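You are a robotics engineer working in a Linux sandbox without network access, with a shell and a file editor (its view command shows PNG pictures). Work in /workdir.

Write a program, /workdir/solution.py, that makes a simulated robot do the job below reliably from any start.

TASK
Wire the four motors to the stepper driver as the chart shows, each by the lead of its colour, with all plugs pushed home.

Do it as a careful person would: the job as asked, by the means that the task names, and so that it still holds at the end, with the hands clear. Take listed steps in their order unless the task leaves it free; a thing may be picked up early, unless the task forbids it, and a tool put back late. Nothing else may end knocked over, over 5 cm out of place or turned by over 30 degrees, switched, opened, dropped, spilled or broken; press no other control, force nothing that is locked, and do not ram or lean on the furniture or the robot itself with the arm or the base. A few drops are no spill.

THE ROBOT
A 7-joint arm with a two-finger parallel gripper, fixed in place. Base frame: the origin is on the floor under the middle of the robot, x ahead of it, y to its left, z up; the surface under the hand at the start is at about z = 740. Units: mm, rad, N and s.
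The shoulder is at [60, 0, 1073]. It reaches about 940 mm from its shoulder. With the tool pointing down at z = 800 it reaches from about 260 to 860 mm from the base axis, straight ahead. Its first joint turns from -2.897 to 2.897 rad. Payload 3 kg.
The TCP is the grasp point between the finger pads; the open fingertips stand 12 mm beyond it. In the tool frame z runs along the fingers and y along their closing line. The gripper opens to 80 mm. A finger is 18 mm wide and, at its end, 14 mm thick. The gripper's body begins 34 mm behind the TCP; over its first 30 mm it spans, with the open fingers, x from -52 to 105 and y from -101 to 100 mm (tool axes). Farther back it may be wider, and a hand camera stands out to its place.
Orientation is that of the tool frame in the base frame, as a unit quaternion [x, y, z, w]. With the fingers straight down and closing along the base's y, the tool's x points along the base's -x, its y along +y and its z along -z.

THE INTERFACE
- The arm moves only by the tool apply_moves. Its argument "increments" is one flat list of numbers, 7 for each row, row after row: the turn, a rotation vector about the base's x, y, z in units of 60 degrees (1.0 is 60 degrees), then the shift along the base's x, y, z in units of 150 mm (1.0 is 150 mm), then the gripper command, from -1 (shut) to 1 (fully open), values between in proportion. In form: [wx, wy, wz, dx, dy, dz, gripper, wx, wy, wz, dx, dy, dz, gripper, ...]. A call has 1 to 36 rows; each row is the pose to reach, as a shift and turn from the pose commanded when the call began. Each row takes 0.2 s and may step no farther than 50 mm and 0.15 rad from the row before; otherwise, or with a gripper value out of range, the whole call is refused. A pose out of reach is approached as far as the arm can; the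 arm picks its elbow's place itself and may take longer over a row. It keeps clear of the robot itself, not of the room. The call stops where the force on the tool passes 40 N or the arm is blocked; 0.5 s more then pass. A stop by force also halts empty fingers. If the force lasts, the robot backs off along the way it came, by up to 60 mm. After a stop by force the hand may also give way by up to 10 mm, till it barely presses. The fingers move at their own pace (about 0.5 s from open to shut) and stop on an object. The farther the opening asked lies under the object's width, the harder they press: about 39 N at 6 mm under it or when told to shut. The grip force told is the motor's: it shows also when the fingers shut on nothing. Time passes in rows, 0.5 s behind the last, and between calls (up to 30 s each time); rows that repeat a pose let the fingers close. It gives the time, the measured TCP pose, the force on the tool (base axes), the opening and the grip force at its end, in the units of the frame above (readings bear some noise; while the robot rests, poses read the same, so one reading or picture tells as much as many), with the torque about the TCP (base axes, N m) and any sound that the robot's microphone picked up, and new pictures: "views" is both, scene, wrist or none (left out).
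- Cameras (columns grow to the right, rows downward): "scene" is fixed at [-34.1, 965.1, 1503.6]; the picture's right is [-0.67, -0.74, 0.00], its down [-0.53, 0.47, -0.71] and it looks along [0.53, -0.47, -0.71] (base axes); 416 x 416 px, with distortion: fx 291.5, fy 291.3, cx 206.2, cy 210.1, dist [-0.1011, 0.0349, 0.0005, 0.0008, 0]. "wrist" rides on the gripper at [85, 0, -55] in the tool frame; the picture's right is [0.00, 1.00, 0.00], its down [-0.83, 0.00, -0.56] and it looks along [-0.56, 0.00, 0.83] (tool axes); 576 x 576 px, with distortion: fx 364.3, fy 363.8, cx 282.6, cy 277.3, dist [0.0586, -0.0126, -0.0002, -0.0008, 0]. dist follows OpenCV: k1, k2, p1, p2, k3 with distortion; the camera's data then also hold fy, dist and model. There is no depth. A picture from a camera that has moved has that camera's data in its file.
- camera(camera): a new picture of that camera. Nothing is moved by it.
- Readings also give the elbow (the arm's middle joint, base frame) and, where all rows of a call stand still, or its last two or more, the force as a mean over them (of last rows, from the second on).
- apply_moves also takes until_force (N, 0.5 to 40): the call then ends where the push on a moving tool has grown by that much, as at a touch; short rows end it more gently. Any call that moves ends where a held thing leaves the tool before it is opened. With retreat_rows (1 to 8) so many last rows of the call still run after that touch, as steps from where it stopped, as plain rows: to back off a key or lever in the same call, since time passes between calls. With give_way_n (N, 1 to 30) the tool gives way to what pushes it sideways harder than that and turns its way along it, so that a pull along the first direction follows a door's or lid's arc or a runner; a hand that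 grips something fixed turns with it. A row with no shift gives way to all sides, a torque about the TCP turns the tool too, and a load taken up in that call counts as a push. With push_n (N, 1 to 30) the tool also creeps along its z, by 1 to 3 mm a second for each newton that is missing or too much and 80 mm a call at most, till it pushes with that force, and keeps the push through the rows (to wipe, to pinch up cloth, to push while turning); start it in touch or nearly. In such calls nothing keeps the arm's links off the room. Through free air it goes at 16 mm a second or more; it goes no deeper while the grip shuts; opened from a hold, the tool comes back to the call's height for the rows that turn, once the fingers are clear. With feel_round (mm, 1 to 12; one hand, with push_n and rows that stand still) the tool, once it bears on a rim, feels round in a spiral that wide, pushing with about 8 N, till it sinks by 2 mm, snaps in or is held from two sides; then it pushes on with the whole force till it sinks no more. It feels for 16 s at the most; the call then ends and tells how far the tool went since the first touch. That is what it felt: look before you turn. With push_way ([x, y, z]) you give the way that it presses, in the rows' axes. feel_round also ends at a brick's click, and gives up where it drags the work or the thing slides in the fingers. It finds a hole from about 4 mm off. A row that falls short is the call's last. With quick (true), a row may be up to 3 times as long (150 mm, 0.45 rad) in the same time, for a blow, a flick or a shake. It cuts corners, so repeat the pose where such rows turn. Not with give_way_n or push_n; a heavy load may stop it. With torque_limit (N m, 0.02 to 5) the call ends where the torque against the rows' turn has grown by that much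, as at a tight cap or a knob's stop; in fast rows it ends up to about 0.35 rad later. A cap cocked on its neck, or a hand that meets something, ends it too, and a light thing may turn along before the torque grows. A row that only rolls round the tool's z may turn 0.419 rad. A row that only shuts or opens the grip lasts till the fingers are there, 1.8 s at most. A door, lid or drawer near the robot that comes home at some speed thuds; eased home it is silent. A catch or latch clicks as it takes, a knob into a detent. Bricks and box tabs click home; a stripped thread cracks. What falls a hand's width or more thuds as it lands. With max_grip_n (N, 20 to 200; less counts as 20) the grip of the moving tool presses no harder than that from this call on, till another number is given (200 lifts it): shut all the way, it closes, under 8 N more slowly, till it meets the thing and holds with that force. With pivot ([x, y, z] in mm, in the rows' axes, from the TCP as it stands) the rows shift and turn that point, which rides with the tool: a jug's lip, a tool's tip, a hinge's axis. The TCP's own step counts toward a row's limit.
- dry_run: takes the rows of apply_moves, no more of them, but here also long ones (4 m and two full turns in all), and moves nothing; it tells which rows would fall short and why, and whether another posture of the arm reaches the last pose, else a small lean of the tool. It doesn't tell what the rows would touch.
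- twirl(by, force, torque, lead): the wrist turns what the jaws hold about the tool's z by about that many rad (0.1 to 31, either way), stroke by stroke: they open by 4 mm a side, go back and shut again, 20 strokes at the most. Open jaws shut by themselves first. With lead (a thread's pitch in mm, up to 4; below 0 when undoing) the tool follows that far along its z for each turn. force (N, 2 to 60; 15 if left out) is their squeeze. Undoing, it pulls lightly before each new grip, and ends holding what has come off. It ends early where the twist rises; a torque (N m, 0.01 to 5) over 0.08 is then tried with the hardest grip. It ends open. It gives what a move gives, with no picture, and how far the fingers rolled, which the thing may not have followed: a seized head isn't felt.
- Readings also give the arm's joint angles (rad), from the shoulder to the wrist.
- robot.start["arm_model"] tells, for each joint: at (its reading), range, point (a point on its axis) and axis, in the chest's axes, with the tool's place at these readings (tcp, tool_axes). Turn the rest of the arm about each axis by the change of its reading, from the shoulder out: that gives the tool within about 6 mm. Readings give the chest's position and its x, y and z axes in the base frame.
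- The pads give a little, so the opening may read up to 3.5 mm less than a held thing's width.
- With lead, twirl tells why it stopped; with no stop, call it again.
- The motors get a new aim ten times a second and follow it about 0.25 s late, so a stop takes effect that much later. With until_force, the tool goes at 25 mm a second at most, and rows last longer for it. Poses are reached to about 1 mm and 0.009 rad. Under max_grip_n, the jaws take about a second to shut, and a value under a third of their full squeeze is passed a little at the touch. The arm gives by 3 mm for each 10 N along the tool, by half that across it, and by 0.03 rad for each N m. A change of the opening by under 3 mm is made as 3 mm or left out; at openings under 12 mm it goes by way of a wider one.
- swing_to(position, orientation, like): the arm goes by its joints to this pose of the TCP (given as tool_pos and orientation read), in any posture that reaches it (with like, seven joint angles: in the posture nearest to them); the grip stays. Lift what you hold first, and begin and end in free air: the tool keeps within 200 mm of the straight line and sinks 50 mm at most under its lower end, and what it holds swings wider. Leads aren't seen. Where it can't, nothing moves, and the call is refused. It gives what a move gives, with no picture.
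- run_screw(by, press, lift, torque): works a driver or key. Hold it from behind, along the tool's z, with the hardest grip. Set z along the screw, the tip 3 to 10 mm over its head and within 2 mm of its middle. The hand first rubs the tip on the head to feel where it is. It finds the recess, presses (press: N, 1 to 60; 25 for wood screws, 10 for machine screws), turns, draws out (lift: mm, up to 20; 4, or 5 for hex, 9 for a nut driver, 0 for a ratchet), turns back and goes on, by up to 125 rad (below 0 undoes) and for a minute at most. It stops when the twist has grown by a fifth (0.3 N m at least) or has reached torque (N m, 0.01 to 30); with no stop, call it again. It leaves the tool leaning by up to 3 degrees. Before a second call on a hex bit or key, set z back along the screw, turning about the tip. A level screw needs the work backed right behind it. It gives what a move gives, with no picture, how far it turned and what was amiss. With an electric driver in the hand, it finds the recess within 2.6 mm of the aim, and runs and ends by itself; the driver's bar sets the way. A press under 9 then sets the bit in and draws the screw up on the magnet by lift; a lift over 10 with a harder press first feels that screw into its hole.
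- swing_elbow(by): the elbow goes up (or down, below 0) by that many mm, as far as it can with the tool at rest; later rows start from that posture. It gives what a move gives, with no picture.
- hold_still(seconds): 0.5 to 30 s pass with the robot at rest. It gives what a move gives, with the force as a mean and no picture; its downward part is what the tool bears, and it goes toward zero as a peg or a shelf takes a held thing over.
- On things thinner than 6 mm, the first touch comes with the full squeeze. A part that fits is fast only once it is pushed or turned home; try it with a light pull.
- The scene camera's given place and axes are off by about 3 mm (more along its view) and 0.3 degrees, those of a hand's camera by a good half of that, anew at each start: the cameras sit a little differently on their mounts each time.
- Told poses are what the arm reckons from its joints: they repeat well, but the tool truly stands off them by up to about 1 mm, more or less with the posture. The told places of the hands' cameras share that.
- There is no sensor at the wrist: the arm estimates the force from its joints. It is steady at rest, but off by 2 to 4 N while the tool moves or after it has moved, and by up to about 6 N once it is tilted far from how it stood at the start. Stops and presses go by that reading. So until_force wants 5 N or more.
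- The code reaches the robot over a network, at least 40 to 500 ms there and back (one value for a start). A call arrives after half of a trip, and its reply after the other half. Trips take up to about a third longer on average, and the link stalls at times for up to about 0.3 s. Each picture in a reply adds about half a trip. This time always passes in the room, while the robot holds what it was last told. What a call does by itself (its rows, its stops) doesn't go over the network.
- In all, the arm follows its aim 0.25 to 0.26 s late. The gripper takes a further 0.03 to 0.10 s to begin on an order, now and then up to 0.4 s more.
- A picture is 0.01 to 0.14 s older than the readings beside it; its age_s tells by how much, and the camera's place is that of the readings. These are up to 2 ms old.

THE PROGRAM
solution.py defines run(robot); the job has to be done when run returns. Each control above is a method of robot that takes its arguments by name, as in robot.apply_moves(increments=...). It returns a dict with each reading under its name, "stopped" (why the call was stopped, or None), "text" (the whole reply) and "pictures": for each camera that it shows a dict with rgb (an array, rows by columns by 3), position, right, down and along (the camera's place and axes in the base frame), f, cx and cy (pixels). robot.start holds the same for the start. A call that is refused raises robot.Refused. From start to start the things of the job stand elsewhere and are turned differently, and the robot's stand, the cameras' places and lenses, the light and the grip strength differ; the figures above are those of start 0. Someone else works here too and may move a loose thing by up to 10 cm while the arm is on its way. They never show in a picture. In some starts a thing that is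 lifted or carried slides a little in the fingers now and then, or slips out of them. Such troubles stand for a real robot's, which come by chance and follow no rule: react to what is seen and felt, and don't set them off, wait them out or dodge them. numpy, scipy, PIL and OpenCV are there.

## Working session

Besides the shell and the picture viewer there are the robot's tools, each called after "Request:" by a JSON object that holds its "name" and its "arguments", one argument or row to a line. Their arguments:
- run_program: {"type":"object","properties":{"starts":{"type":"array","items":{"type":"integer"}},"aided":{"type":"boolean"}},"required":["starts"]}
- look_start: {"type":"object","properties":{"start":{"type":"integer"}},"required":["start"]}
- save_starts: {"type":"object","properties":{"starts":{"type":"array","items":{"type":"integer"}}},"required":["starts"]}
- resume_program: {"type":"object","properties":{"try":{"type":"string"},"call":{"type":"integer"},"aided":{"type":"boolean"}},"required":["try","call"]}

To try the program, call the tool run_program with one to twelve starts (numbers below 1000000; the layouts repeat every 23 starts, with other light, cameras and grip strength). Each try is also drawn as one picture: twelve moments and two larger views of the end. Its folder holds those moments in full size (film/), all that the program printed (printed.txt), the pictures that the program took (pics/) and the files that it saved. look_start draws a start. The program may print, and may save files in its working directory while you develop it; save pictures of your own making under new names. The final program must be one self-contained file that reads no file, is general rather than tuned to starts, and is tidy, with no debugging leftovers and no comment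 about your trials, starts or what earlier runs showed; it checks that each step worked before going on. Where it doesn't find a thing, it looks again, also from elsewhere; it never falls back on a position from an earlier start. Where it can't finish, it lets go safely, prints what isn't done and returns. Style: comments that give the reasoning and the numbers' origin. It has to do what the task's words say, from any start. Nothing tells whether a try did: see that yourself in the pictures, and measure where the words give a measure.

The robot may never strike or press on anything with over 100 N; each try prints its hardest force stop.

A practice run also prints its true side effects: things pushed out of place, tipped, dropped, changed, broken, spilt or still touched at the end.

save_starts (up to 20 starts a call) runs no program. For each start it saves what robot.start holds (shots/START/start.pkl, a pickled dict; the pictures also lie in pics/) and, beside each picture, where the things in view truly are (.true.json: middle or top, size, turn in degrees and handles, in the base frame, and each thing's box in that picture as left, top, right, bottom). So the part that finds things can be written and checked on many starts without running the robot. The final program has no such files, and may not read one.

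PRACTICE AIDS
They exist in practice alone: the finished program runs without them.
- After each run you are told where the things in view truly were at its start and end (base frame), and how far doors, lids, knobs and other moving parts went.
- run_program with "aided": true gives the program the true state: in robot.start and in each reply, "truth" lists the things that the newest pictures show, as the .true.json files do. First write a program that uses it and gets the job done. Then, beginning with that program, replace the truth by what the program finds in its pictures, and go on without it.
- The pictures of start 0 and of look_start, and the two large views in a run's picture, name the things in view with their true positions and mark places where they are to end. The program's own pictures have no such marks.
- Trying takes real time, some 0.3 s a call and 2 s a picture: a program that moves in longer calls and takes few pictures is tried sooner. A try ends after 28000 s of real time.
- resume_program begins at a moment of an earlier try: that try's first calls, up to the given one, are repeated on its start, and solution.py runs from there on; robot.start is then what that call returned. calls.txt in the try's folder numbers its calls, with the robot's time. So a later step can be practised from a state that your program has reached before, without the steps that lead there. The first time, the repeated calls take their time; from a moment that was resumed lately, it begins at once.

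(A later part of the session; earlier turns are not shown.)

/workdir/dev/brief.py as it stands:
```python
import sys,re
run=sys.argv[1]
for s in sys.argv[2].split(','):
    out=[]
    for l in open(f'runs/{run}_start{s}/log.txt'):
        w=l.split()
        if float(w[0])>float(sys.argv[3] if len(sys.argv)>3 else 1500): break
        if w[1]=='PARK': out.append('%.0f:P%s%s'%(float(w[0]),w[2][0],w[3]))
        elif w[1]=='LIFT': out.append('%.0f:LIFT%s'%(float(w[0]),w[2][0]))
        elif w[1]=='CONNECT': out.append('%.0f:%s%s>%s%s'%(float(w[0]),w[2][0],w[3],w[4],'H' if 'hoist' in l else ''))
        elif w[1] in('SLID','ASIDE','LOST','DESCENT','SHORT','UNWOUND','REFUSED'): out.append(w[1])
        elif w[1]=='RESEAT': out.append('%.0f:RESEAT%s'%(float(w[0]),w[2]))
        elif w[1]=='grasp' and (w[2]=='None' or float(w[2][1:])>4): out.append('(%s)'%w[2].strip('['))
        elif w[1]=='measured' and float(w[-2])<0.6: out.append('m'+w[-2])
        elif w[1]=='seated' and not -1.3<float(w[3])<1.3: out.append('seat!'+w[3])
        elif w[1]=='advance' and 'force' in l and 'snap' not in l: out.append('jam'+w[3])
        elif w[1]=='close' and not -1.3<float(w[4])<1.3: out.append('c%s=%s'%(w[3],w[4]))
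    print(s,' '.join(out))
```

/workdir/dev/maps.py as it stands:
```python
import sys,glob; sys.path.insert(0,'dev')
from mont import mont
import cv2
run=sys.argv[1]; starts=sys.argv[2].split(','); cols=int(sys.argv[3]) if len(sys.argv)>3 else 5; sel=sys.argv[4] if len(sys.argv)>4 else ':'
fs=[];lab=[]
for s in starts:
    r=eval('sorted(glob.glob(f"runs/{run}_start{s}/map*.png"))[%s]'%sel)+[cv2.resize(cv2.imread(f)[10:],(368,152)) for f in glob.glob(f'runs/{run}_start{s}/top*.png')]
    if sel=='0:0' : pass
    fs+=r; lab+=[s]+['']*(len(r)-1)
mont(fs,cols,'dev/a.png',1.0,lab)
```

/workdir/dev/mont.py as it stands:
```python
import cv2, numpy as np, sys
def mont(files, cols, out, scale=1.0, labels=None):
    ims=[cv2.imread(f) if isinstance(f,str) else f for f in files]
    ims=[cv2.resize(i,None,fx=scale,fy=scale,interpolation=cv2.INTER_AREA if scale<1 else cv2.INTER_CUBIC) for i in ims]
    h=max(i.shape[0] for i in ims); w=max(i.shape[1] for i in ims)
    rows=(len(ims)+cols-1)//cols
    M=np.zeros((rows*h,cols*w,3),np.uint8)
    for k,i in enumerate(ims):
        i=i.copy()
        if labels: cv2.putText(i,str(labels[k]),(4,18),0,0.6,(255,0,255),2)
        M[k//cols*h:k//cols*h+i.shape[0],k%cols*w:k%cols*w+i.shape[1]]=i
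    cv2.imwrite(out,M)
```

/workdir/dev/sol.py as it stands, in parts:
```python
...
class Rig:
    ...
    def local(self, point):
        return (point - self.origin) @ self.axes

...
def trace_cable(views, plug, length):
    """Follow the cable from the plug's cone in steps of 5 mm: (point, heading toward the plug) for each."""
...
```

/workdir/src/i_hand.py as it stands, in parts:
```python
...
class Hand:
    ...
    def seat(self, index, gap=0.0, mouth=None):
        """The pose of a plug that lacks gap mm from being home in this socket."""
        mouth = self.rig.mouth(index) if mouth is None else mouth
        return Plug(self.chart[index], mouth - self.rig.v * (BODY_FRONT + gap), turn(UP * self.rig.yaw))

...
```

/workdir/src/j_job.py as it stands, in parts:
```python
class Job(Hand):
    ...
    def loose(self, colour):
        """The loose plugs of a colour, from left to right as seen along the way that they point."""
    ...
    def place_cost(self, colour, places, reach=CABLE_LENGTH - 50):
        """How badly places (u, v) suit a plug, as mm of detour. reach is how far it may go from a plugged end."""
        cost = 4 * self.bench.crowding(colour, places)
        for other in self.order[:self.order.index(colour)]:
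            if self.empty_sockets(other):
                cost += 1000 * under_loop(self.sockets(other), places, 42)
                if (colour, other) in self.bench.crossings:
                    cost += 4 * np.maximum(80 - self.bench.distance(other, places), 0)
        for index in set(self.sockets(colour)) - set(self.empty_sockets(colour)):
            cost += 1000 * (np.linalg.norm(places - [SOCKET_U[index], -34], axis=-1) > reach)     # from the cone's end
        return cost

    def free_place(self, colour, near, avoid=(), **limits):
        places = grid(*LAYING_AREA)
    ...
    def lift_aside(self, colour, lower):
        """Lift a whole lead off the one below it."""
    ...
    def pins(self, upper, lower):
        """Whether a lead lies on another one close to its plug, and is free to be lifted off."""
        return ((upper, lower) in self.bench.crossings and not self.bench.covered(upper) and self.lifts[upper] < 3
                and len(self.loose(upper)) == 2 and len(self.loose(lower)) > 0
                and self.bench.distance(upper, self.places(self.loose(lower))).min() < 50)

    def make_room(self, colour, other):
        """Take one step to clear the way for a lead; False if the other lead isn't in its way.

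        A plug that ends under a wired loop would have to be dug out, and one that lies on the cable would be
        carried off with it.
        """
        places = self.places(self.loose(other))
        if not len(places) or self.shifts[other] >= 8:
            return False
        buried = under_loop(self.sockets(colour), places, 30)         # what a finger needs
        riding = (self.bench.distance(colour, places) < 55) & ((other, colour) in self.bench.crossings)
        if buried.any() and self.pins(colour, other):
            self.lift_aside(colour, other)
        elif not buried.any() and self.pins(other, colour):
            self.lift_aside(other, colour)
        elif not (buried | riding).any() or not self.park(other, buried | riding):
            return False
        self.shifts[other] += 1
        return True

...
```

Request:
{"name": "run_program", "arguments": {
  "starts": [110,133,156,92,115,94,117,107,130,112,135,179]
}}

```text
start 110: the program ran to its end; ended at 640 s after 289 calls; force stops 0; side effects: none; picture: runs/022_start110/film.png
truly, at the start (base frame, mm): motor lead middle [258.0, 508.0, 743.0]; lead plug middle [355.0, 592.0, 747.0], turned -66.0 degrees; lead plug middle [385.0, 526.0, 747.0], turned -66.0 degrees; motor lead middle [504.0, 275.0, 744.0]; lead plug middle [530.0, 412.0, 747.0], turned -22.0 degrees; lead plug middle [589.0, 355.0, 747.0], turned -21.0 degrees; motor lead middle [446.0, 228.0, 744.0]; lead plug middle [539.0, 318.0, 747.0], turned -61.0 degrees; lead plug middle [567.0, 256.0, 747.0], turned -59.0 degrees; motor lead middle [204.0, 494.0, 745.0]; lead plug middle [196.0, 623.0, 747.0], turned -12.0 degrees; lead plug middle [267.0, 605.0, 747.0], turned -14.0 degrees
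truly, at the end (base frame, mm): motor lead middle [311.0, 551.0, 756.0]; lead plug middle [297.0, 715.0, 772.0], turned -45.0 degrees; lead plug middle [474.0, 538.0, 772.0], turned -45.0 degrees; motor lead middle [313.0, 528.0, 756.0]; lead plug middle [361.0, 651.0, 772.0], turned -45.0 degrees; lead plug middle [439.0, 573.0, 772.0], turned -45.0 degrees; motor lead middle [482.0, 365.0, 753.0]; lead plug middle [509.0, 502.0, 772.0], turned -45.0 degrees; lead plug middle [623.0, 389.0, 772.0], turned -45.0 degrees; motor lead middle [534.0, 318.0, 756.0]; lead plug middle [545.0, 467.0, 772.0], turned -45.0 degrees; lead plug middle [686.0, 325.0, 772.0], turned -45.0 degrees
All eight plugs are home.

start 133: the program ran to its end; ended at 974 s after 407 calls; force stops 0; side effects: none; picture: runs/022_start133/film.png
truly, at the start (base frame, mm): motor lead middle [258.0, 508.0, 743.0]; lead plug middle [355.0, 592.0, 747.0], turned -66.0 degrees; lead plug middle [385.0, 526.0, 747.0], turned -66.0 degrees; motor lead middle [504.0, 275.0, 744.0]; lead plug middle [530.0, 412.0, 747.0], turned -22.0 degrees; lead plug middle [589.0, 355.0, 747.0], turned -21.0 degrees; motor lead middle [446.0, 228.0, 744.0]; lead plug middle [539.0, 318.0, 747.0], turned -61.0 degrees; lead plug middle [567.0, 256.0, 747.0], turned -59.0 degrees; motor lead middle [204.0, 494.0, 745.0]; lead plug middle [196.0, 623.0, 747.0], turned -12.0 degrees; lead plug middle [267.0, 605.0, 747.0], turned -14.0 degrees
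truly, at the end (base frame, mm): motor lead middle [310.0, 552.0, 755.0]; lead plug middle [297.0, 715.0, 772.0], turned -45.0 degrees; lead plug middle [474.0, 538.0, 772.0], turned -45.0 degrees; motor lead middle [342.0, 511.0, 756.0]; lead plug middle [361.0, 651.0, 772.0], turned -45.0 degrees; lead plug middle [439.0, 573.0, 772.0], turned -45.0 degrees; motor lead middle [488.0, 459.0, 770.0]; lead plug middle [620.0, 389.0, 773.0], turned 129.0 degrees; lead plug middle [509.0, 502.0, 772.0], turned 136.0 degrees; motor lead middle [535.0, 318.0, 753.0]; lead plug middle [545.0, 467.0, 772.0], turned -45.0 degrees; lead plug middle [686.0, 325.0, 772.0], turned -45.0 degrees
All eight plugs are home.

start 156: the program ran to its end; ended at 766 s after 290 calls; force stops 0; side effects: none; picture: runs/022_start156/film.png
truly, at the start (base frame, mm): motor lead middle [258.0, 508.0, 743.0]; lead plug middle [355.0, 592.0, 747.0], turned -66.0 degrees; lead plug middle [385.0, 526.0, 747.0], turned -66.0 degrees; motor lead middle [504.0, 275.0, 744.0]; lead plug middle [530.0, 412.0, 747.0], turned -22.0 degrees; lead plug middle [589.0, 355.0, 747.0], turned -21.0 degrees; motor lead middle [446.0, 228.0, 744.0]; lead plug middle [539.0, 318.0, 747.0], turned -61.0 degrees; lead plug middle [567.0, 256.0, 747.0], turned -59.0 degrees; motor lead middle [204.0, 494.0, 745.0]; lead plug middle [196.0, 623.0, 747.0], turned -12.0 degrees; lead plug middle [267.0, 605.0, 747.0], turned -14.0 degrees
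truly, at the end (base frame, mm): motor lead middle [311.0, 551.0, 755.0]; lead plug middle [297.0, 714.0, 772.0], turned -44.0 degrees; lead plug middle [474.0, 538.0, 772.0], turned -45.0 degrees; motor lead middle [308.0, 534.0, 755.0]; lead plug middle [361.0, 651.0, 772.0], turned -45.0 degrees; lead plug middle [439.0, 573.0, 772.0], turned -45.0 degrees; motor lead middle [481.0, 367.0, 752.0]; lead plug middle [510.0, 502.0, 772.0], turned -45.0 degrees; lead plug middle [623.0, 389.0, 772.0], turned -45.0 degrees; motor lead middle [534.0, 318.0, 755.0]; lead plug middle [545.0, 467.0, 772.0], turned -45.0 degrees; lead plug middle [686.0, 325.0, 772.0], turned -45.0 degrees
All eight plugs are home.

start 92: the program ran to its end; ended at 573 s after 237 calls; force stops 0; side effects: none; picture: runs/022_start92/film.png
truly, at the start (base frame, mm): motor lead middle [410.0, 432.0, 744.0]; lead plug middle [438.0, 559.0, 747.0], turned -30.0 degrees; lead plug middle [499.0, 520.0, 747.0], turned -31.0 degrees; motor lead middle [478.0, 378.0, 744.0]; lead plug middle [553.0, 478.0, 747.0], turned -56.0 degrees; lead plug middle [600.0, 423.0, 747.0], turned -51.0 degrees; motor lead middle [603.0, 245.0, 743.0]; lead plug middle [640.0, 367.0, 747.0], turned -33.0 degrees; lead plug middle [700.0, 328.0, 747.0], turned -33.0 degrees; motor lead middle [167.0, 625.0, 743.0]; lead plug middle [277.0, 691.0, 747.0], turned -75.0 degrees; lead plug middle [295.0, 621.0, 747.0], turned -75.0 degrees
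truly, at the end (base frame, mm): motor lead middle [347.0, 585.0, 756.0]; lead plug middle [333.0, 750.0, 772.0], turned -45.0 degrees; lead plug middle [509.0, 573.0, 772.0], turned -46.0 degrees; motor lead middle [351.0, 583.0, 757.0]; lead plug middle [474.0, 609.0, 772.0], turned -45.0 degrees; lead plug middle [396.0, 686.0, 772.0], turned -45.0 degrees; motor lead middle [518.0, 398.0, 755.0]; lead plug middle [545.0, 538.0, 772.0], turned -45.0 degrees; lead plug middle [658.0, 424.0, 772.0], turned -45.0 degrees; motor lead middle [569.0, 354.0, 755.0]; lead plug middle [580.0, 502.0, 772.0], turned -45.0 degrees; lead plug middle [722.0, 361.0, 772.0], turned -45.0 degrees
All eight plugs are home.

start 115: the program ran to its end; ended at 725 s after 315 calls; force stops 0; side effects: none; picture: runs/022_start115/film.png
truly, at the start (base frame, mm): motor lead middle [410.0, 432.0, 744.0]; lead plug middle [438.0, 559.0, 747.0], turned -30.0 degrees; lead plug middle [499.0, 520.0, 747.0], turned -31.0 degrees; motor lead middle [478.0, 378.0, 744.0]; lead plug middle [553.0, 478.0, 747.0], turned -56.0 degrees; lead plug middle [600.0, 423.0, 747.0], turned -51.0 degrees; motor lead middle [603.0, 245.0, 743.0]; lead plug middle [640.0, 367.0, 747.0], turned -33.0 degrees; lead plug middle [700.0, 328.0, 747.0], turned -33.0 degrees; motor lead middle [167.0, 625.0, 743.0]; lead plug middle [277.0, 691.0, 747.0], turned -75.0 degrees; lead plug middle [295.0, 621.0, 747.0], turned -75.0 degrees
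truly, at the end (base frame, mm): motor lead middle [346.0, 587.0, 756.0]; lead plug middle [333.0, 750.0, 772.0], turned -45.0 degrees; lead plug middle [510.0, 573.0, 772.0], turned -45.0 degrees; motor lead middle [340.0, 579.0, 756.0]; lead plug middle [396.0, 686.0, 772.0], turned -45.0 degrees; lead plug middle [474.0, 609.0, 772.0], turned -45.0 degrees; motor lead middle [518.0, 399.0, 755.0]; lead plug middle [545.0, 538.0, 772.0], turned -45.0 degrees; lead plug middle [658.0, 425.0, 772.0], turned -45.0 degrees; motor lead middle [569.0, 354.0, 756.0]; lead plug middle [580.0, 503.0, 772.0], turned -45.0 degrees; lead plug middle [722.0, 361.0, 772.0], turned -45.0 degrees
All eight plugs are home.

start 94: the program ran to its end; ended at 547 s after 251 calls; force stops 1, the hardest at 40 N; side effects: none; picture: runs/022_start94/film.png
truly, at the start (base frame, mm): motor lead middle [380.0, 318.0, 745.0]; lead plug middle [382.0, 446.0, 747.0], turned -17.0 degrees; lead plug middle [450.0, 424.0, 747.0], turned -18.0 degrees; motor lead middle [385.0, 279.0, 744.0]; lead plug middle [479.0, 362.0, 747.0], turned -65.0 degrees; lead plug middle [513.0, 300.0, 747.0], turned -66.0 degrees; motor lead middle [376.0, 136.0, 740.0]; lead plug middle [444.0, 241.0, 747.0], turned -51.0 degrees; lead plug middle [488.0, 195.0, 747.0], turned -46.0 degrees; motor lead middle [157.0, 462.0, 743.0]; lead plug middle [202.0, 581.0, 747.0], turned -37.0 degrees; lead plug middle [259.0, 538.0, 747.0], turned -37.0 degrees
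truly, at the end (base frame, mm): motor lead middle [311.0, 480.0, 755.0]; lead plug middle [297.0, 644.0, 772.0], turned -45.0 degrees; lead plug middle [474.0, 467.0, 772.0], turned -45.0 degrees; motor lead middle [312.0, 459.0, 756.0]; lead plug middle [361.0, 580.0, 772.0], turned -45.0 degrees; lead plug middle [439.0, 503.0, 772.0], turned -45.0 degrees; motor lead middle [483.0, 292.0, 755.0]; lead plug middle [509.0, 432.0, 772.0], turned -45.0 degrees; lead plug middle [623.0, 318.0, 772.0], turned -45.0 degrees; motor lead middle [534.0, 248.0, 755.0]; lead plug middle [545.0, 396.0, 772.0], turned -45.0 degrees; lead plug middle [686.0, 255.0, 772.0], turned -45.0 degrees
All eight plugs are home.

start 117: the program ran to its end; ended at 625 s after 288 calls; force stops 0; side effects: none; picture: runs/022_start117/film.png
truly, at the start (base frame, mm): motor lead middle [380.0, 318.0, 745.0]; lead plug middle [382.0, 446.0, 747.0], turned -17.0 degrees; lead plug middle [450.0, 424.0, 747.0], turned -18.0 degrees; motor lead middle [385.0, 279.0, 744.0]; lead plug middle [479.0, 362.0, 747.0], turned -65.0 degrees; lead plug middle [513.0, 300.0, 747.0], turned -66.0 degrees; motor lead middle [376.0, 136.0, 740.0]; lead plug middle [444.0, 241.0, 747.0], turned -51.0 degrees; lead plug middle [488.0, 195.0, 747.0], turned -46.0 degrees; motor lead middle [157.0, 462.0, 743.0]; lead plug middle [201.0, 581.0, 747.0], turned -37.0 degrees; lead plug middle [259.0, 538.0, 747.0], turned -37.0 degrees; dice pack middle [792.0, 113.0, 749.0], turned -41.0 degrees; badge tin middle [848.0, 170.0, 748.0], turned -55.0 degrees
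truly, at the end (base frame, mm): motor lead middle [310.0, 482.0, 755.0]; lead plug middle [297.0, 644.0, 772.0], turned -45.0 degrees; lead plug middle [474.0, 467.0, 772.0], turned -45.0 degrees; motor lead middle [313.0, 458.0, 756.0]; lead plug middle [361.0, 580.0, 772.0], turned -45.0 degrees; lead plug middle [439.0, 503.0, 772.0], turned -45.0 degrees; motor lead middle [484.0, 290.0, 755.0]; lead plug middle [509.0, 431.0, 772.0], turned -45.0 degrees; lead plug middle [622.0, 318.0, 772.0], turned -45.0 degrees; motor lead middle [534.0, 246.0, 756.0]; lead plug middle [545.0, 396.0, 772.0], turned -45.0 degrees; lead plug middle [686.0, 255.0, 772.0], turned -45.0 degrees
All eight plugs are home.

start 107: the program ran to its end; ended at 661 s after 285 calls; force stops 0; side effects: none; picture: runs/022_start107/film.png
truly, at the start (base frame, mm): motor lead middle [400.0, 338.0, 743.0]; lead plug middle [465.0, 448.0, 747.0], turned -47.0 degrees; lead plug middle [514.0, 396.0, 747.0], turned -47.0 degrees; motor lead middle [525.0, 215.0, 744.0]; lead plug middle [546.0, 338.0, 747.0], turned -25.0 degrees; lead plug middle [602.0, 317.0, 747.0], turned -24.0 degrees; motor lead middle [586.0, 207.0, 744.0]; lead plug middle [715.0, 251.0, 747.0], turned -82.0 degrees; lead plug middle [701.0, 173.0, 747.0], turned -86.0 degrees; motor lead middle [285.0, 417.0, 743.0]; lead plug middle [322.0, 539.0, 747.0], turned -33.0 degrees; lead plug middle [383.0, 499.0, 747.0], turned -33.0 degrees
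truly, at the end (base frame, mm): motor lead middle [381.0, 481.0, 755.0]; lead plug middle [368.0, 644.0, 772.0], turned -45.0 degrees; lead plug middle [545.0, 467.0, 772.0], turned -45.0 degrees; motor lead middle [380.0, 462.0, 755.0]; lead plug middle [431.0, 580.0, 772.0], turned -45.0 degrees; lead plug middle [509.0, 503.0, 772.0], turned -45.0 degrees; motor lead middle [553.0, 294.0, 753.0]; lead plug middle [580.0, 432.0, 772.0], turned -45.0 degrees; lead plug middle [693.0, 319.0, 772.0], turned -45.0 degrees; motor lead middle [605.0, 247.0, 756.0]; lead plug middle [616.0, 396.0, 772.0], turned -45.0 degrees; lead plug middle [757.0, 255.0, 772.0], turned -45.0 degrees
All eight plugs are home.

start 130: the program ran to its end; ended at 610 s after 245 calls; force stops 0; side effects: none; picture: runs/022_start130/film.png
truly, at the start (base frame, mm): motor lead middle [400.0, 338.0, 743.0]; lead plug middle [465.0, 448.0, 747.0], turned -47.0 degrees; lead plug middle [514.0, 396.0, 747.0], turned -47.0 degrees; motor lead middle [525.0, 215.0, 744.0]; lead plug middle [546.0, 338.0, 747.0], turned -25.0 degrees; lead plug middle [602.0, 317.0, 747.0], turned -24.0 degrees; motor lead middle [586.0, 207.0, 744.0]; lead plug middle [715.0, 251.0, 747.0], turned -82.0 degrees; lead plug middle [701.0, 173.0, 747.0], turned -86.0 degrees; motor lead middle [285.0, 417.0, 743.0]; lead plug middle [322.0, 539.0, 747.0], turned -33.0 degrees; lead plug middle [383.0, 499.0, 747.0], turned -33.0 degrees
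truly, at the end (base frame, mm): motor lead middle [381.0, 480.0, 755.0]; lead plug middle [368.0, 644.0, 772.0], turned -45.0 degrees; lead plug middle [545.0, 467.0, 772.0], turned -45.0 degrees; motor lead middle [383.0, 459.0, 756.0]; lead plug middle [432.0, 580.0, 772.0], turned -45.0 degrees; lead plug middle [509.0, 502.0, 772.0], turned -45.0 degrees; motor lead middle [551.0, 297.0, 752.0]; lead plug middle [580.0, 432.0, 772.0], turned -45.0 degrees; lead plug middle [693.0, 319.0, 772.0], turned -45.0 degrees; motor lead middle [604.0, 248.0, 755.0]; lead plug middle [616.0, 396.0, 772.0], turned -45.0 degrees; lead plug middle [757.0, 255.0, 772.0], turned -45.0 degrees
All eight plugs are home.

start 112: the program ran to its end; ended at 645 s after 257 calls; force stops 0; side effects: none; picture: runs/022_start112/film.png
truly, at the start (base frame, mm): motor lead middle [435.0, 467.0, 744.0]; lead plug middle [415.0, 594.0, 747.0], turned -6.0 degrees; lead plug middle [481.0, 584.0, 747.0], turned -5.0 degrees; motor lead middle [476.0, 381.0, 744.0]; lead plug middle [567.0, 469.0, 747.0], turned -62.0 degrees; lead plug middle [602.0, 405.0, 747.0], turned -61.0 degrees; motor lead middle [521.0, 174.0, 743.0]; lead plug middle [548.0, 299.0, 747.0], turned -29.0 degrees; lead plug middle [611.0, 264.0, 747.0], turned -29.0 degrees; motor lead middle [274.0, 549.0, 743.0]; lead plug middle [304.0, 673.0, 747.0], turned -30.0 degrees; lead plug middle [366.0, 637.0, 747.0], turned -30.0 degrees
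truly, at the end (base frame, mm): motor lead middle [351.0, 613.0, 753.0]; lead plug middle [333.0, 750.0, 772.0], turned -45.0 degrees; lead plug middle [509.0, 573.0, 772.0], turned -45.0 degrees; motor lead middle [344.0, 589.0, 754.0]; lead plug middle [396.0, 686.0, 772.0], turned -45.0 degrees; lead plug middle [474.0, 609.0, 772.0], turned -45.0 degrees; motor lead middle [518.0, 399.0, 755.0]; lead plug middle [545.0, 538.0, 772.0], turned -45.0 degrees; lead plug middle [658.0, 424.0, 772.0], turned -45.0 degrees; motor lead middle [569.0, 354.0, 756.0]; lead plug middle [580.0, 503.0, 772.0], turned -45.0 degrees; lead plug middle [722.0, 361.0, 772.0], turned -45.0 degrees
All eight plugs are home.

start 135: the program ran to its end; ended at 676 s after 257 calls; force stops 0; side effects: none; picture: runs/022_start135/film.png
truly, at the start (base frame, mm): motor lead middle [435.0, 467.0, 744.0]; lead plug middle [415.0, 594.0, 747.0], turned -6.0 degrees; lead plug middle [481.0, 584.0, 747.0], turned -5.0 degrees; motor lead middle [476.0, 381.0, 744.0]; lead plug middle [567.0, 469.0, 747.0], turned -62.0 degrees; lead plug middle [602.0, 405.0, 747.0], turned -61.0 degrees; motor lead middle [521.0, 174.0, 743.0]; lead plug middle [548.0, 299.0, 747.0], turned -29.0 degrees; lead plug middle [611.0, 264.0, 747.0], turned -29.0 degrees; motor lead middle [274.0, 549.0, 743.0]; lead plug middle [304.0, 673.0, 747.0], turned -30.0 degrees; lead plug middle [366.0, 637.0, 747.0], turned -30.0 degrees
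truly, at the end (base frame, mm): motor lead middle [344.0, 614.0, 755.0]; lead plug middle [332.0, 750.0, 772.0], turned -45.0 degrees; lead plug middle [509.0, 573.0, 772.0], turned -45.0 degrees; motor lead middle [347.0, 581.0, 757.0]; lead plug middle [396.0, 687.0, 772.0], turned -45.0 degrees; lead plug middle [474.0, 609.0, 772.0], turned -45.0 degrees; motor lead middle [518.0, 398.0, 755.0]; lead plug middle [545.0, 538.0, 772.0], turned -45.0 degrees; lead plug middle [658.0, 425.0, 772.0], turned -45.0 degrees; motor lead middle [569.0, 354.0, 755.0]; lead plug middle [580.0, 503.0, 772.0], turned -45.0 degrees; lead plug middle [722.0, 361.0, 772.0], turned -45.0 degrees
All eight plugs are home.

start 179: the program ran to its end; ended at 733 s after 309 calls; force stops 0; side effects: none; picture: runs/022_start179/film.png
truly, at the start (base frame, mm): motor lead middle [258.0, 508.0, 743.0]; lead plug middle [355.0, 592.0, 747.0], turned -66.0 degrees; lead plug middle [385.0, 526.0, 747.0], turned -66.0 degrees; motor lead middle [504.0, 275.0, 744.0]; lead plug middle [530.0, 412.0, 747.0], turned -22.0 degrees; lead plug middle [589.0, 355.0, 747.0], turned -21.0 degrees; motor lead middle [446.0, 228.0, 744.0]; lead plug middle [539.0, 318.0, 747.0], turned -61.0 degrees; lead plug middle [567.0, 256.0, 747.0], turned -59.0 degrees; motor lead middle [204.0, 495.0, 745.0]; lead plug middle [195.0, 623.0, 747.0], turned -12.0 degrees; lead plug middle [267.0, 605.0, 747.0], turned -14.0 degrees
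truly, at the end (base frame, mm): motor lead middle [311.0, 551.0, 755.0]; lead plug middle [297.0, 715.0, 772.0], turned -45.0 degrees; lead plug middle [474.0, 538.0, 772.0], turned -45.0 degrees; motor lead middle [346.0, 509.0, 757.0]; lead plug middle [361.0, 651.0, 772.0], turned -45.0 degrees; lead plug middle [438.0, 573.0, 772.0], turned -45.0 degrees; motor lead middle [465.0, 410.0, 759.0]; lead plug middle [623.0, 389.0, 772.0], turned 135.0 degrees; lead plug middle [509.0, 503.0, 772.0], turned 135.0 degrees; motor lead middle [533.0, 319.0, 755.0]; lead plug middle [545.0, 467.0, 772.0], turned -45.0 degrees; lead plug middle [686.0, 326.0, 772.0], turned -45.0 degrees
All eight plugs are home.
```

```bash
cd /workdir; python dev/brief.py 022 110,133,156,92,115,94,117,107,130,112,135,179; grep -h -E "FORCESTOP|PULLED" runs/022_start*/log.txt | cut -c1-200; tail -22 runs/022_start133/log.txt | cut -c1-200; python dev/maps.py 022 133,179 4 4:
```

```text
110 29:Py0 63:Py1 96:r0>0 137:r0>3 jam9.09 177:Pb1 207:Pb0 (15.2) 244:Pb0 278:Pb1 313:LIFTb SHORT UNWOUND 374:g0>1 415:g0>2 455:b0>4 495:b0>6 537:y0>5H 593:y0>7
133 32:Py0 67:Py1 102:r0>0 147:r0>3 191:Pb1 224:Pb0 (11.8) 259:g0>1 304:Pb1 (31.5) UNWOUND 330:Pb0 (9.50) DESCENT 358:Pb0 (11.2) DESCENT 386:Pb0 (14.6) 426:Pb0 463:g0>2 508:b1>6 554:b0>4 (5.00) ASIDE 595:b0>4 623:b0>4 SLID ASIDE 664:b0>4 c6=2.71 c6=2.71 714:RESEAT6 746:RESEAT6 781:RESEAT6 818:y0>5H seat!4.38 c5=3.67 c5=3.67 890:RESEAT5 922:y0>7
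156 35:Py0 76:Py1 114:r0>0 seat!-1.61 165:r0>3 213:Pb1 250:Pb0 (15.2) 293:Pb1 334:g0>1 384:LIFTb (8.93) 448:g0>2 (6.37) ASIDE UNWOUND 496:g0>2 545:b0>4 592:b0>6 641:y0>5H 709:y0>7 c1=-1.51 c0=-1.49
92 33:Py0 70:Py1 106:r0>0 151:Pg0 (11.0) 188:r0>3 234:g0>1 (15.7) ASIDE 272:g0>1 317:g0>2 (6.78) 363:b0>4 411:b0>6 457:y0>5H 521:y0>7
115 31:Pg0 66:Py0 101:Py1 135:r0>0 178:Pg0 (6.37) 214:r0>3 (6.37) ASIDE 254:Pg1 (12.6) 292:Pg0 327:r0>3 (6.44) 370:g0>1 (5.00) ASIDE 405:g0>1 (15.2) ASIDE 444:g0>1 487:g0>2 529:b0>4 572:b0>6 616:y0>5H 676:y0>7
94 30:Pg1 61:Pg0 94:Py0 125:Py1 158:r0>0 200:Pg0 (8.50) 232:r0>3 273:g0>1 314:g0>2 355:b0>4 394:b0>6 436:y0>5H UNWOUND 500:y0>7 c2=-1.61
117 30:Pg1 62:Pg0 96:Py0 127:Py1 160:r0>0 201:Pg0 (6.50) 235:r0>3 (8.00) ASIDE 269:r0>3 310:g0>1 351:g0>2 392:b1>6 432:b0>4 seat!1.34 475:y0>5H SLID ASIDE UNWOUND 539:y0>5 579:y0>7
107 31:Py0 66:Py1 102:r0>0 145:r0>3 188:g0>1 231:g0>2 (6.37) ASIDE 271:LIFTb (5.00) 330:g0>2 374:b0>4 416:b0>6 SLID ASIDE 460:b0>6 503:y0>5H SLID ASIDE UNWOUND 569:y0>5 612:y0>7
130 33:Py0 71:Py1 108:r0>0 154:r0>3 199:g0>1 245:g0>2 (6.37) ASIDE 282:LIFTb (5.00) 344:g0>2 391:b0>4 438:b0>6 485:y0>5H 549:y0>7 UNWOUND
112 34:Py0 73:Py1 112:r0>0 160:r0>3 207:g0>1 (6.37) ASIDE 246:g0>1 (14.2) ASIDE 290:g0>1 SLID ASIDE 335:g0>1 380:g0>2 428:b0>4 475:b0>6 525:y0>5H 590:y0>7
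135 36:Py0 76:Py1 116:r0>0 167:r0>3 216:g0>1 (6.37) ASIDE 257:g0>1 (14.0) ASIDE 302:g0>1 SLID ASIDE 350:g0>1 398:g0>2 448:b0>4 497:b0>6 549:y0>5H 618:y0>7
179 31:Py0 65:Py1 99:r0>0 142:r0>3 185:Pb1 216:Pb0 (15.2) 254:Pb1 292:Pb0 326:g0>1 370:Pb1 (19.0) 403:Pb0 (14.4) 445:Pb0 484:g0>2 536:b0>4 582:b0>6 625:y0>5H 684:y0>7
 231.2   PULLED [75.9 -170 61.6] [75.0 -170] None 3.10
 277.7   PULLED [74.3 -170 62.2] [75.0 -170] None 3.20
 241.6   PULLED [65.4 -169 62.0] [65.0 -170] None 3.20
 216.3   FORCESTOP [442 411 756] 0 {'views': 'wrist'}
 913.4   joints [0.65 0.63 0.11 1.91 -0.13 0.48 0.08]
 922.4 scan 3 [-0.15 -0.16 0.20 0.14 0.56 0.48 1.36 inf] [g>b b>g g>r b>r] [[y 319 -75 -47]]
 922.4 CONNECT yellow 0 7 
 931.9   measured [318 -76.9 6.50] -47.3 rise -0.49 roll -1.14 score 1.00 1
 931.9   grasp [0.00 back 3.50 tip 2.00 open 30 twist 0.00 True]
 937.1   hover [0.34 -0.15 0.01] 1.00
 942.0   shut 14.3 29.2 [0.33 0.48 -0.31]
 942.0   hold [0.41 -1.39 0.42] -0.29 0.85 114
 947.4   hold [0.43 0.30 0.38] -0.44 0.98 114
 947.4   mouth [0.35 0.00 -0.09]
 951.2   advance 7.50 8.58 [-2.48 -4.45 1.00]  None
 953.8   advance -5 -0.64 [-3.41 -14.3 3.92] snap None
 958.5   seated 7 0.47 1.00
 958.5   joints [0.25 0.70 0.22 1.82 -0.15 0.43 -0.27]
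 961.5   close look 7 0.12 1.00
 961.5   close look 6 1.08 0.96
 964.1   close look 5 0.27 0.84
 964.1   close look 4 0.23 0.90
 966.3   close look 3 -0.17 1.00
 966.3   close look 2 -0.15 1.00
 968.7   close look 1 -0.41 1.00
 968.7   close look 0 -0.38 1.00
```

View /workdir/dev/a.png

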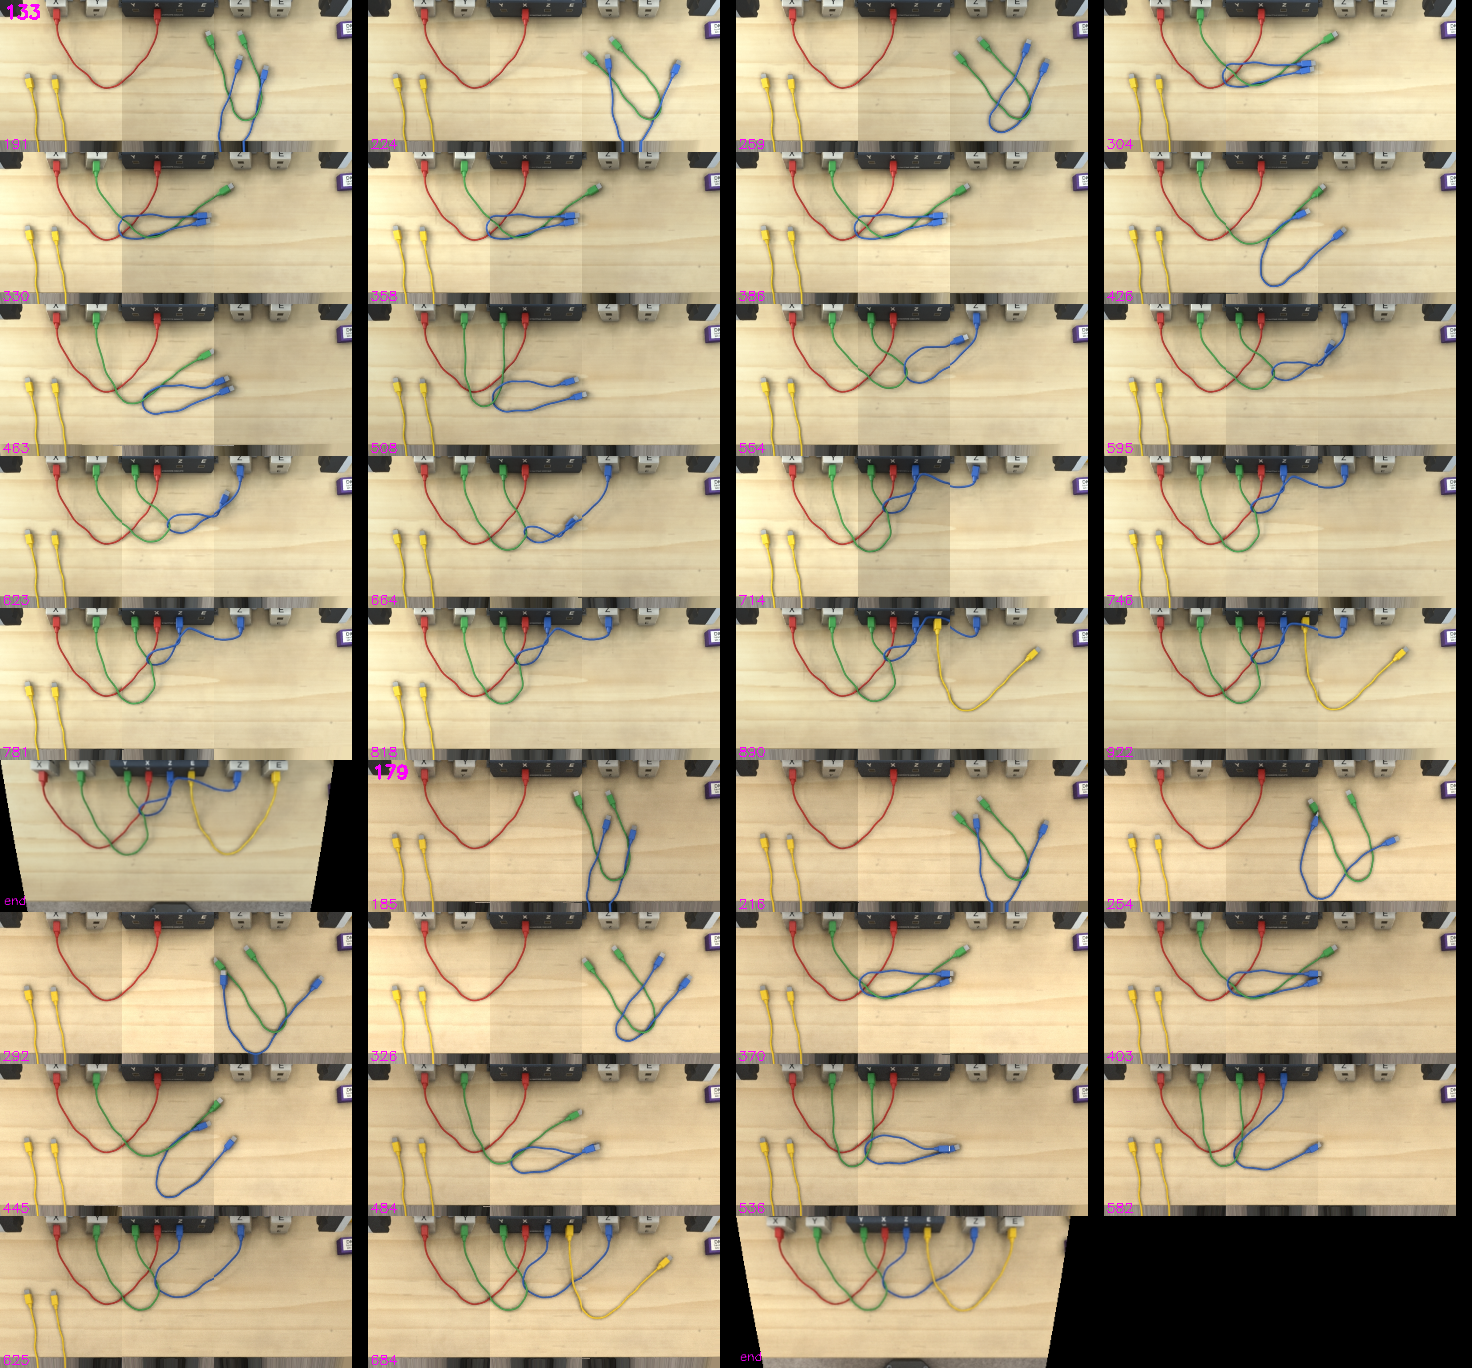

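```bash
cd /workdir; rm -rf dev/src_v4; cp -r src dev/src_v4; python - <<'EOF'
def rep(f,a,b):
    s=open('src/'+f).read(); assert s.count(a)==1,(f,a,s.count(a)); open('src/'+f,'w').write(s.replace(a,b))
rep('j_job.py','''> reach)     # from the cone's end
''','''> reach)     # from the cone's end
            for point, _ in trace_cable(self.bench.views, self.seat(index), 200)[::8]:   # its own leg that stays put
                cost += 2 * np.maximum(45 - np.linalg.norm(places - self.rig.local(point)[:2], axis=-1), 0)
''')
rep('j_job.py','''    def make_room(self, colour, other):
''','''    def hooked(self, colour, other):
        """Whether a loose lead passes both over and under another one. Drawn sideways, each would drag the other
        along; hanging straight down, it slips out."""
        return ({(colour, other), (other, colour)} <= self.bench.crossings and len(self.loose(other)) == 2
                and self.lifts[other] < 3)

    def make_room(self, colour, other):
''')
rep('j_job.py','''        if buried.any() and self.pins(colour, other):
''','''        if self.hooked(colour, other):
            self.lift_aside(other, colour)
        elif buried.any() and self.pins(colour, other):
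''')
EOF
for r in 014 017 019 022; do for d in runs/${r}_start*; do s=${d#*start}; echo "$((s%23)) $s $(grep -m1 scan $d/log.txt | sed 's/.*inf\] //' | cut -c1-40)"; done; done | sort -n | awk '{print}' | cut -c1-60 | grep '>' ; sed -n '/def hoist/,/return True/p' src/i_hand.py; sh dev/build.sh dev/r_none.py
```

```text
0 115 [g>r r>g] [[r -63 -72 12] [r 4 -55 18] [
0 23 [g>r r>g] [[r -63 -74 12] [r 8 -58 12] [
0 69 [g>r r>g] [[r -64 -73 12] [r 3 -56 18] [
0 92 [g>r r>g] [[r -64 -72 11] [r 5 -57 18] [
1 47 [b>g] [[r -144 -34 -30] [r -82 -72 -30] 
1 70 [b>g] [[r -145 -35 -30] [r -84 -72 -30] 
2 117 [r>g g>r] [[r -74 -93 30] [r -11 -59 30]
2 48 [g>r r>g] [[r -73 -92 29] [r -10 -60 29]
2 71 [g>r r>g] [[r -75 -93 29] [r -12 -59 29]
2 94 [r>g g>r] [[r -74 -92 29] [r -11 -60 29]
3 49 [r>g] [[r -7 -122 -5] [r 65 -129 -5] [g 
3 72 [r>g] [[r -7 -122 -5] [r 65 -129 -5] [g 
5 28 [y>r] [[r -108 -51 0] [r -37 -59 -5] [g 
5 74 [y>r] [[r -108 -53 0] [r -36 -59 -5] [g 
6 29 [g>r r>g] [[r -89 -74 12] [r -29 -43 6] 
6 75 [g>r r>g] [[r -88 -73 12] [r -28 -41 6] 
8 54 [b>g y>r] [[r -137 -57 -36] [r -66 -94 -
10 56 [b>g] [[r -63 -77 -12] [r 7 -93 -12] [g 
11 34 [g>r] [[r 0 -130 -12] [r 122 -162 -36] [
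11 57 [g>r] [[r -1 -133 -11] [r 119 -163 -36] 
11 80 [g>r] [[r -1 -131 -12] [r 119 -162 -36] 
12 58 [r>y y>r] [[r -99 -90 0] [r -25 -93 -5] 
12 81 [r>y y>r] [[r -98 -92 0] [r -27 -97 0] [
15 107 [g>b b>g] [[r -69 -82 0] [r 4 -84 0] [g 
15 130 [g>b b>g] [[r -68 -81 0] [r 4 -82 0] [g 
15 61 [g>b b>g] [[r -69 -81 0] [r 4 -86 0] [g 
15 84 [g>b b>g] [[r -68 -80 0] [r 4 -84 0] [g 
16 39 [b>g] [[r -61 -81 0] [r 11 -80 0] [g 51 
18 110 [g>b b>g y>r] [[r -146 -58 -23] [r -77 -
18 133 [g>b b>g y>r] [[r -149 -58 -18] [r -78 -
18 156 [g>b b>g y>r] [[r -147 -57 -18] [r -76 -
18 179 [g>b b>g y>r] [[r -149 -57 -18] [r -79 -
18 64 [g>b b>g y>r] [[r -149 -57 -18] [r -80 -
18 87 [g>b b>g y>r] [[r -150 -57 -18] [r -82 -
19 42 [b>g] [[r -68 -34 -12] [r 2 -49 -12] [g 
20 112 [g>r r>g] [[r -103 -64 36] [r -51 -21 36
20 135 [g>r r>g] [[r -103 -63 36] [r -50 -23 36
20 66 [g>r r>g] [[r -103 -64 36] [r -51 -22 36
20 89 [g>r r>g] [[r -103 -63 36] [r -51 -23 42
22 45 [g>b] [[r -148 -35 -18] [r -80 -61 -18] 
    def hoist(self, far, near):
        """Lift a lead by its left plug till it hangs free, and lay it out as a U from the place far to near.

        The hanging plug comes to lie pointing against the hand's way, so the hand first moves away from the
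        rig and then turns round. It sinks as fast as it moves on, so the cable neither piles up nor drags.
        A lead that falls springs back into a U 200 mm long, so the way keeps well inside the bench's edges.
        """
        rig = self.rig
        if not self.lift_off():
            return False
        top = rig.world([np.clip(rig.local(self.arm.position)[0], -200, 200), -115, 0])
        away = np.radians(np.interp(far[0] - near[0], [70, 230], [170, 125]))       # a wide U has slanting legs
        yaw = wrist_limited(rig.world([*far, 0]), rig.yaw + away, high=190)
        landing = rig.world([*far, 0]) + 40 * heading(yaw)
        drawn = landing + 120 * heading(yaw)
        bend = rig.world([near[0] + 15, rig.local(drawn)[1] - 15, 0])
        # Facing the robot, the hand leans the other way: that brings the wrist nearer and within reach.
        route = [(top, HANG_H + 60, rig.yaw, GRIP_PITCH), (landing, HANG_H + 60, yaw, -8), (landing, HANG_H, yaw, -8),
                 (drawn, HANG_H - 105, yaw, 0), (bend, 180, (rig.yaw + yaw) / 2, GRIP_PITCH),
                 (rig.world([*near, 0]), CARRY_H, rig.yaw, GRIP_PITCH)]
        for leg, (point, height, facing, pitch) in enumerate(route):
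            self.travel(np.r_[point[:2], BENCH_Z + height], tool_axes(facing, pitch),
                        step=38 if leg < 2 else 25, ease=leg < 2, rest=3 if leg == 1 else 0)
            if not self.still_holding():
                return False
        return True
```

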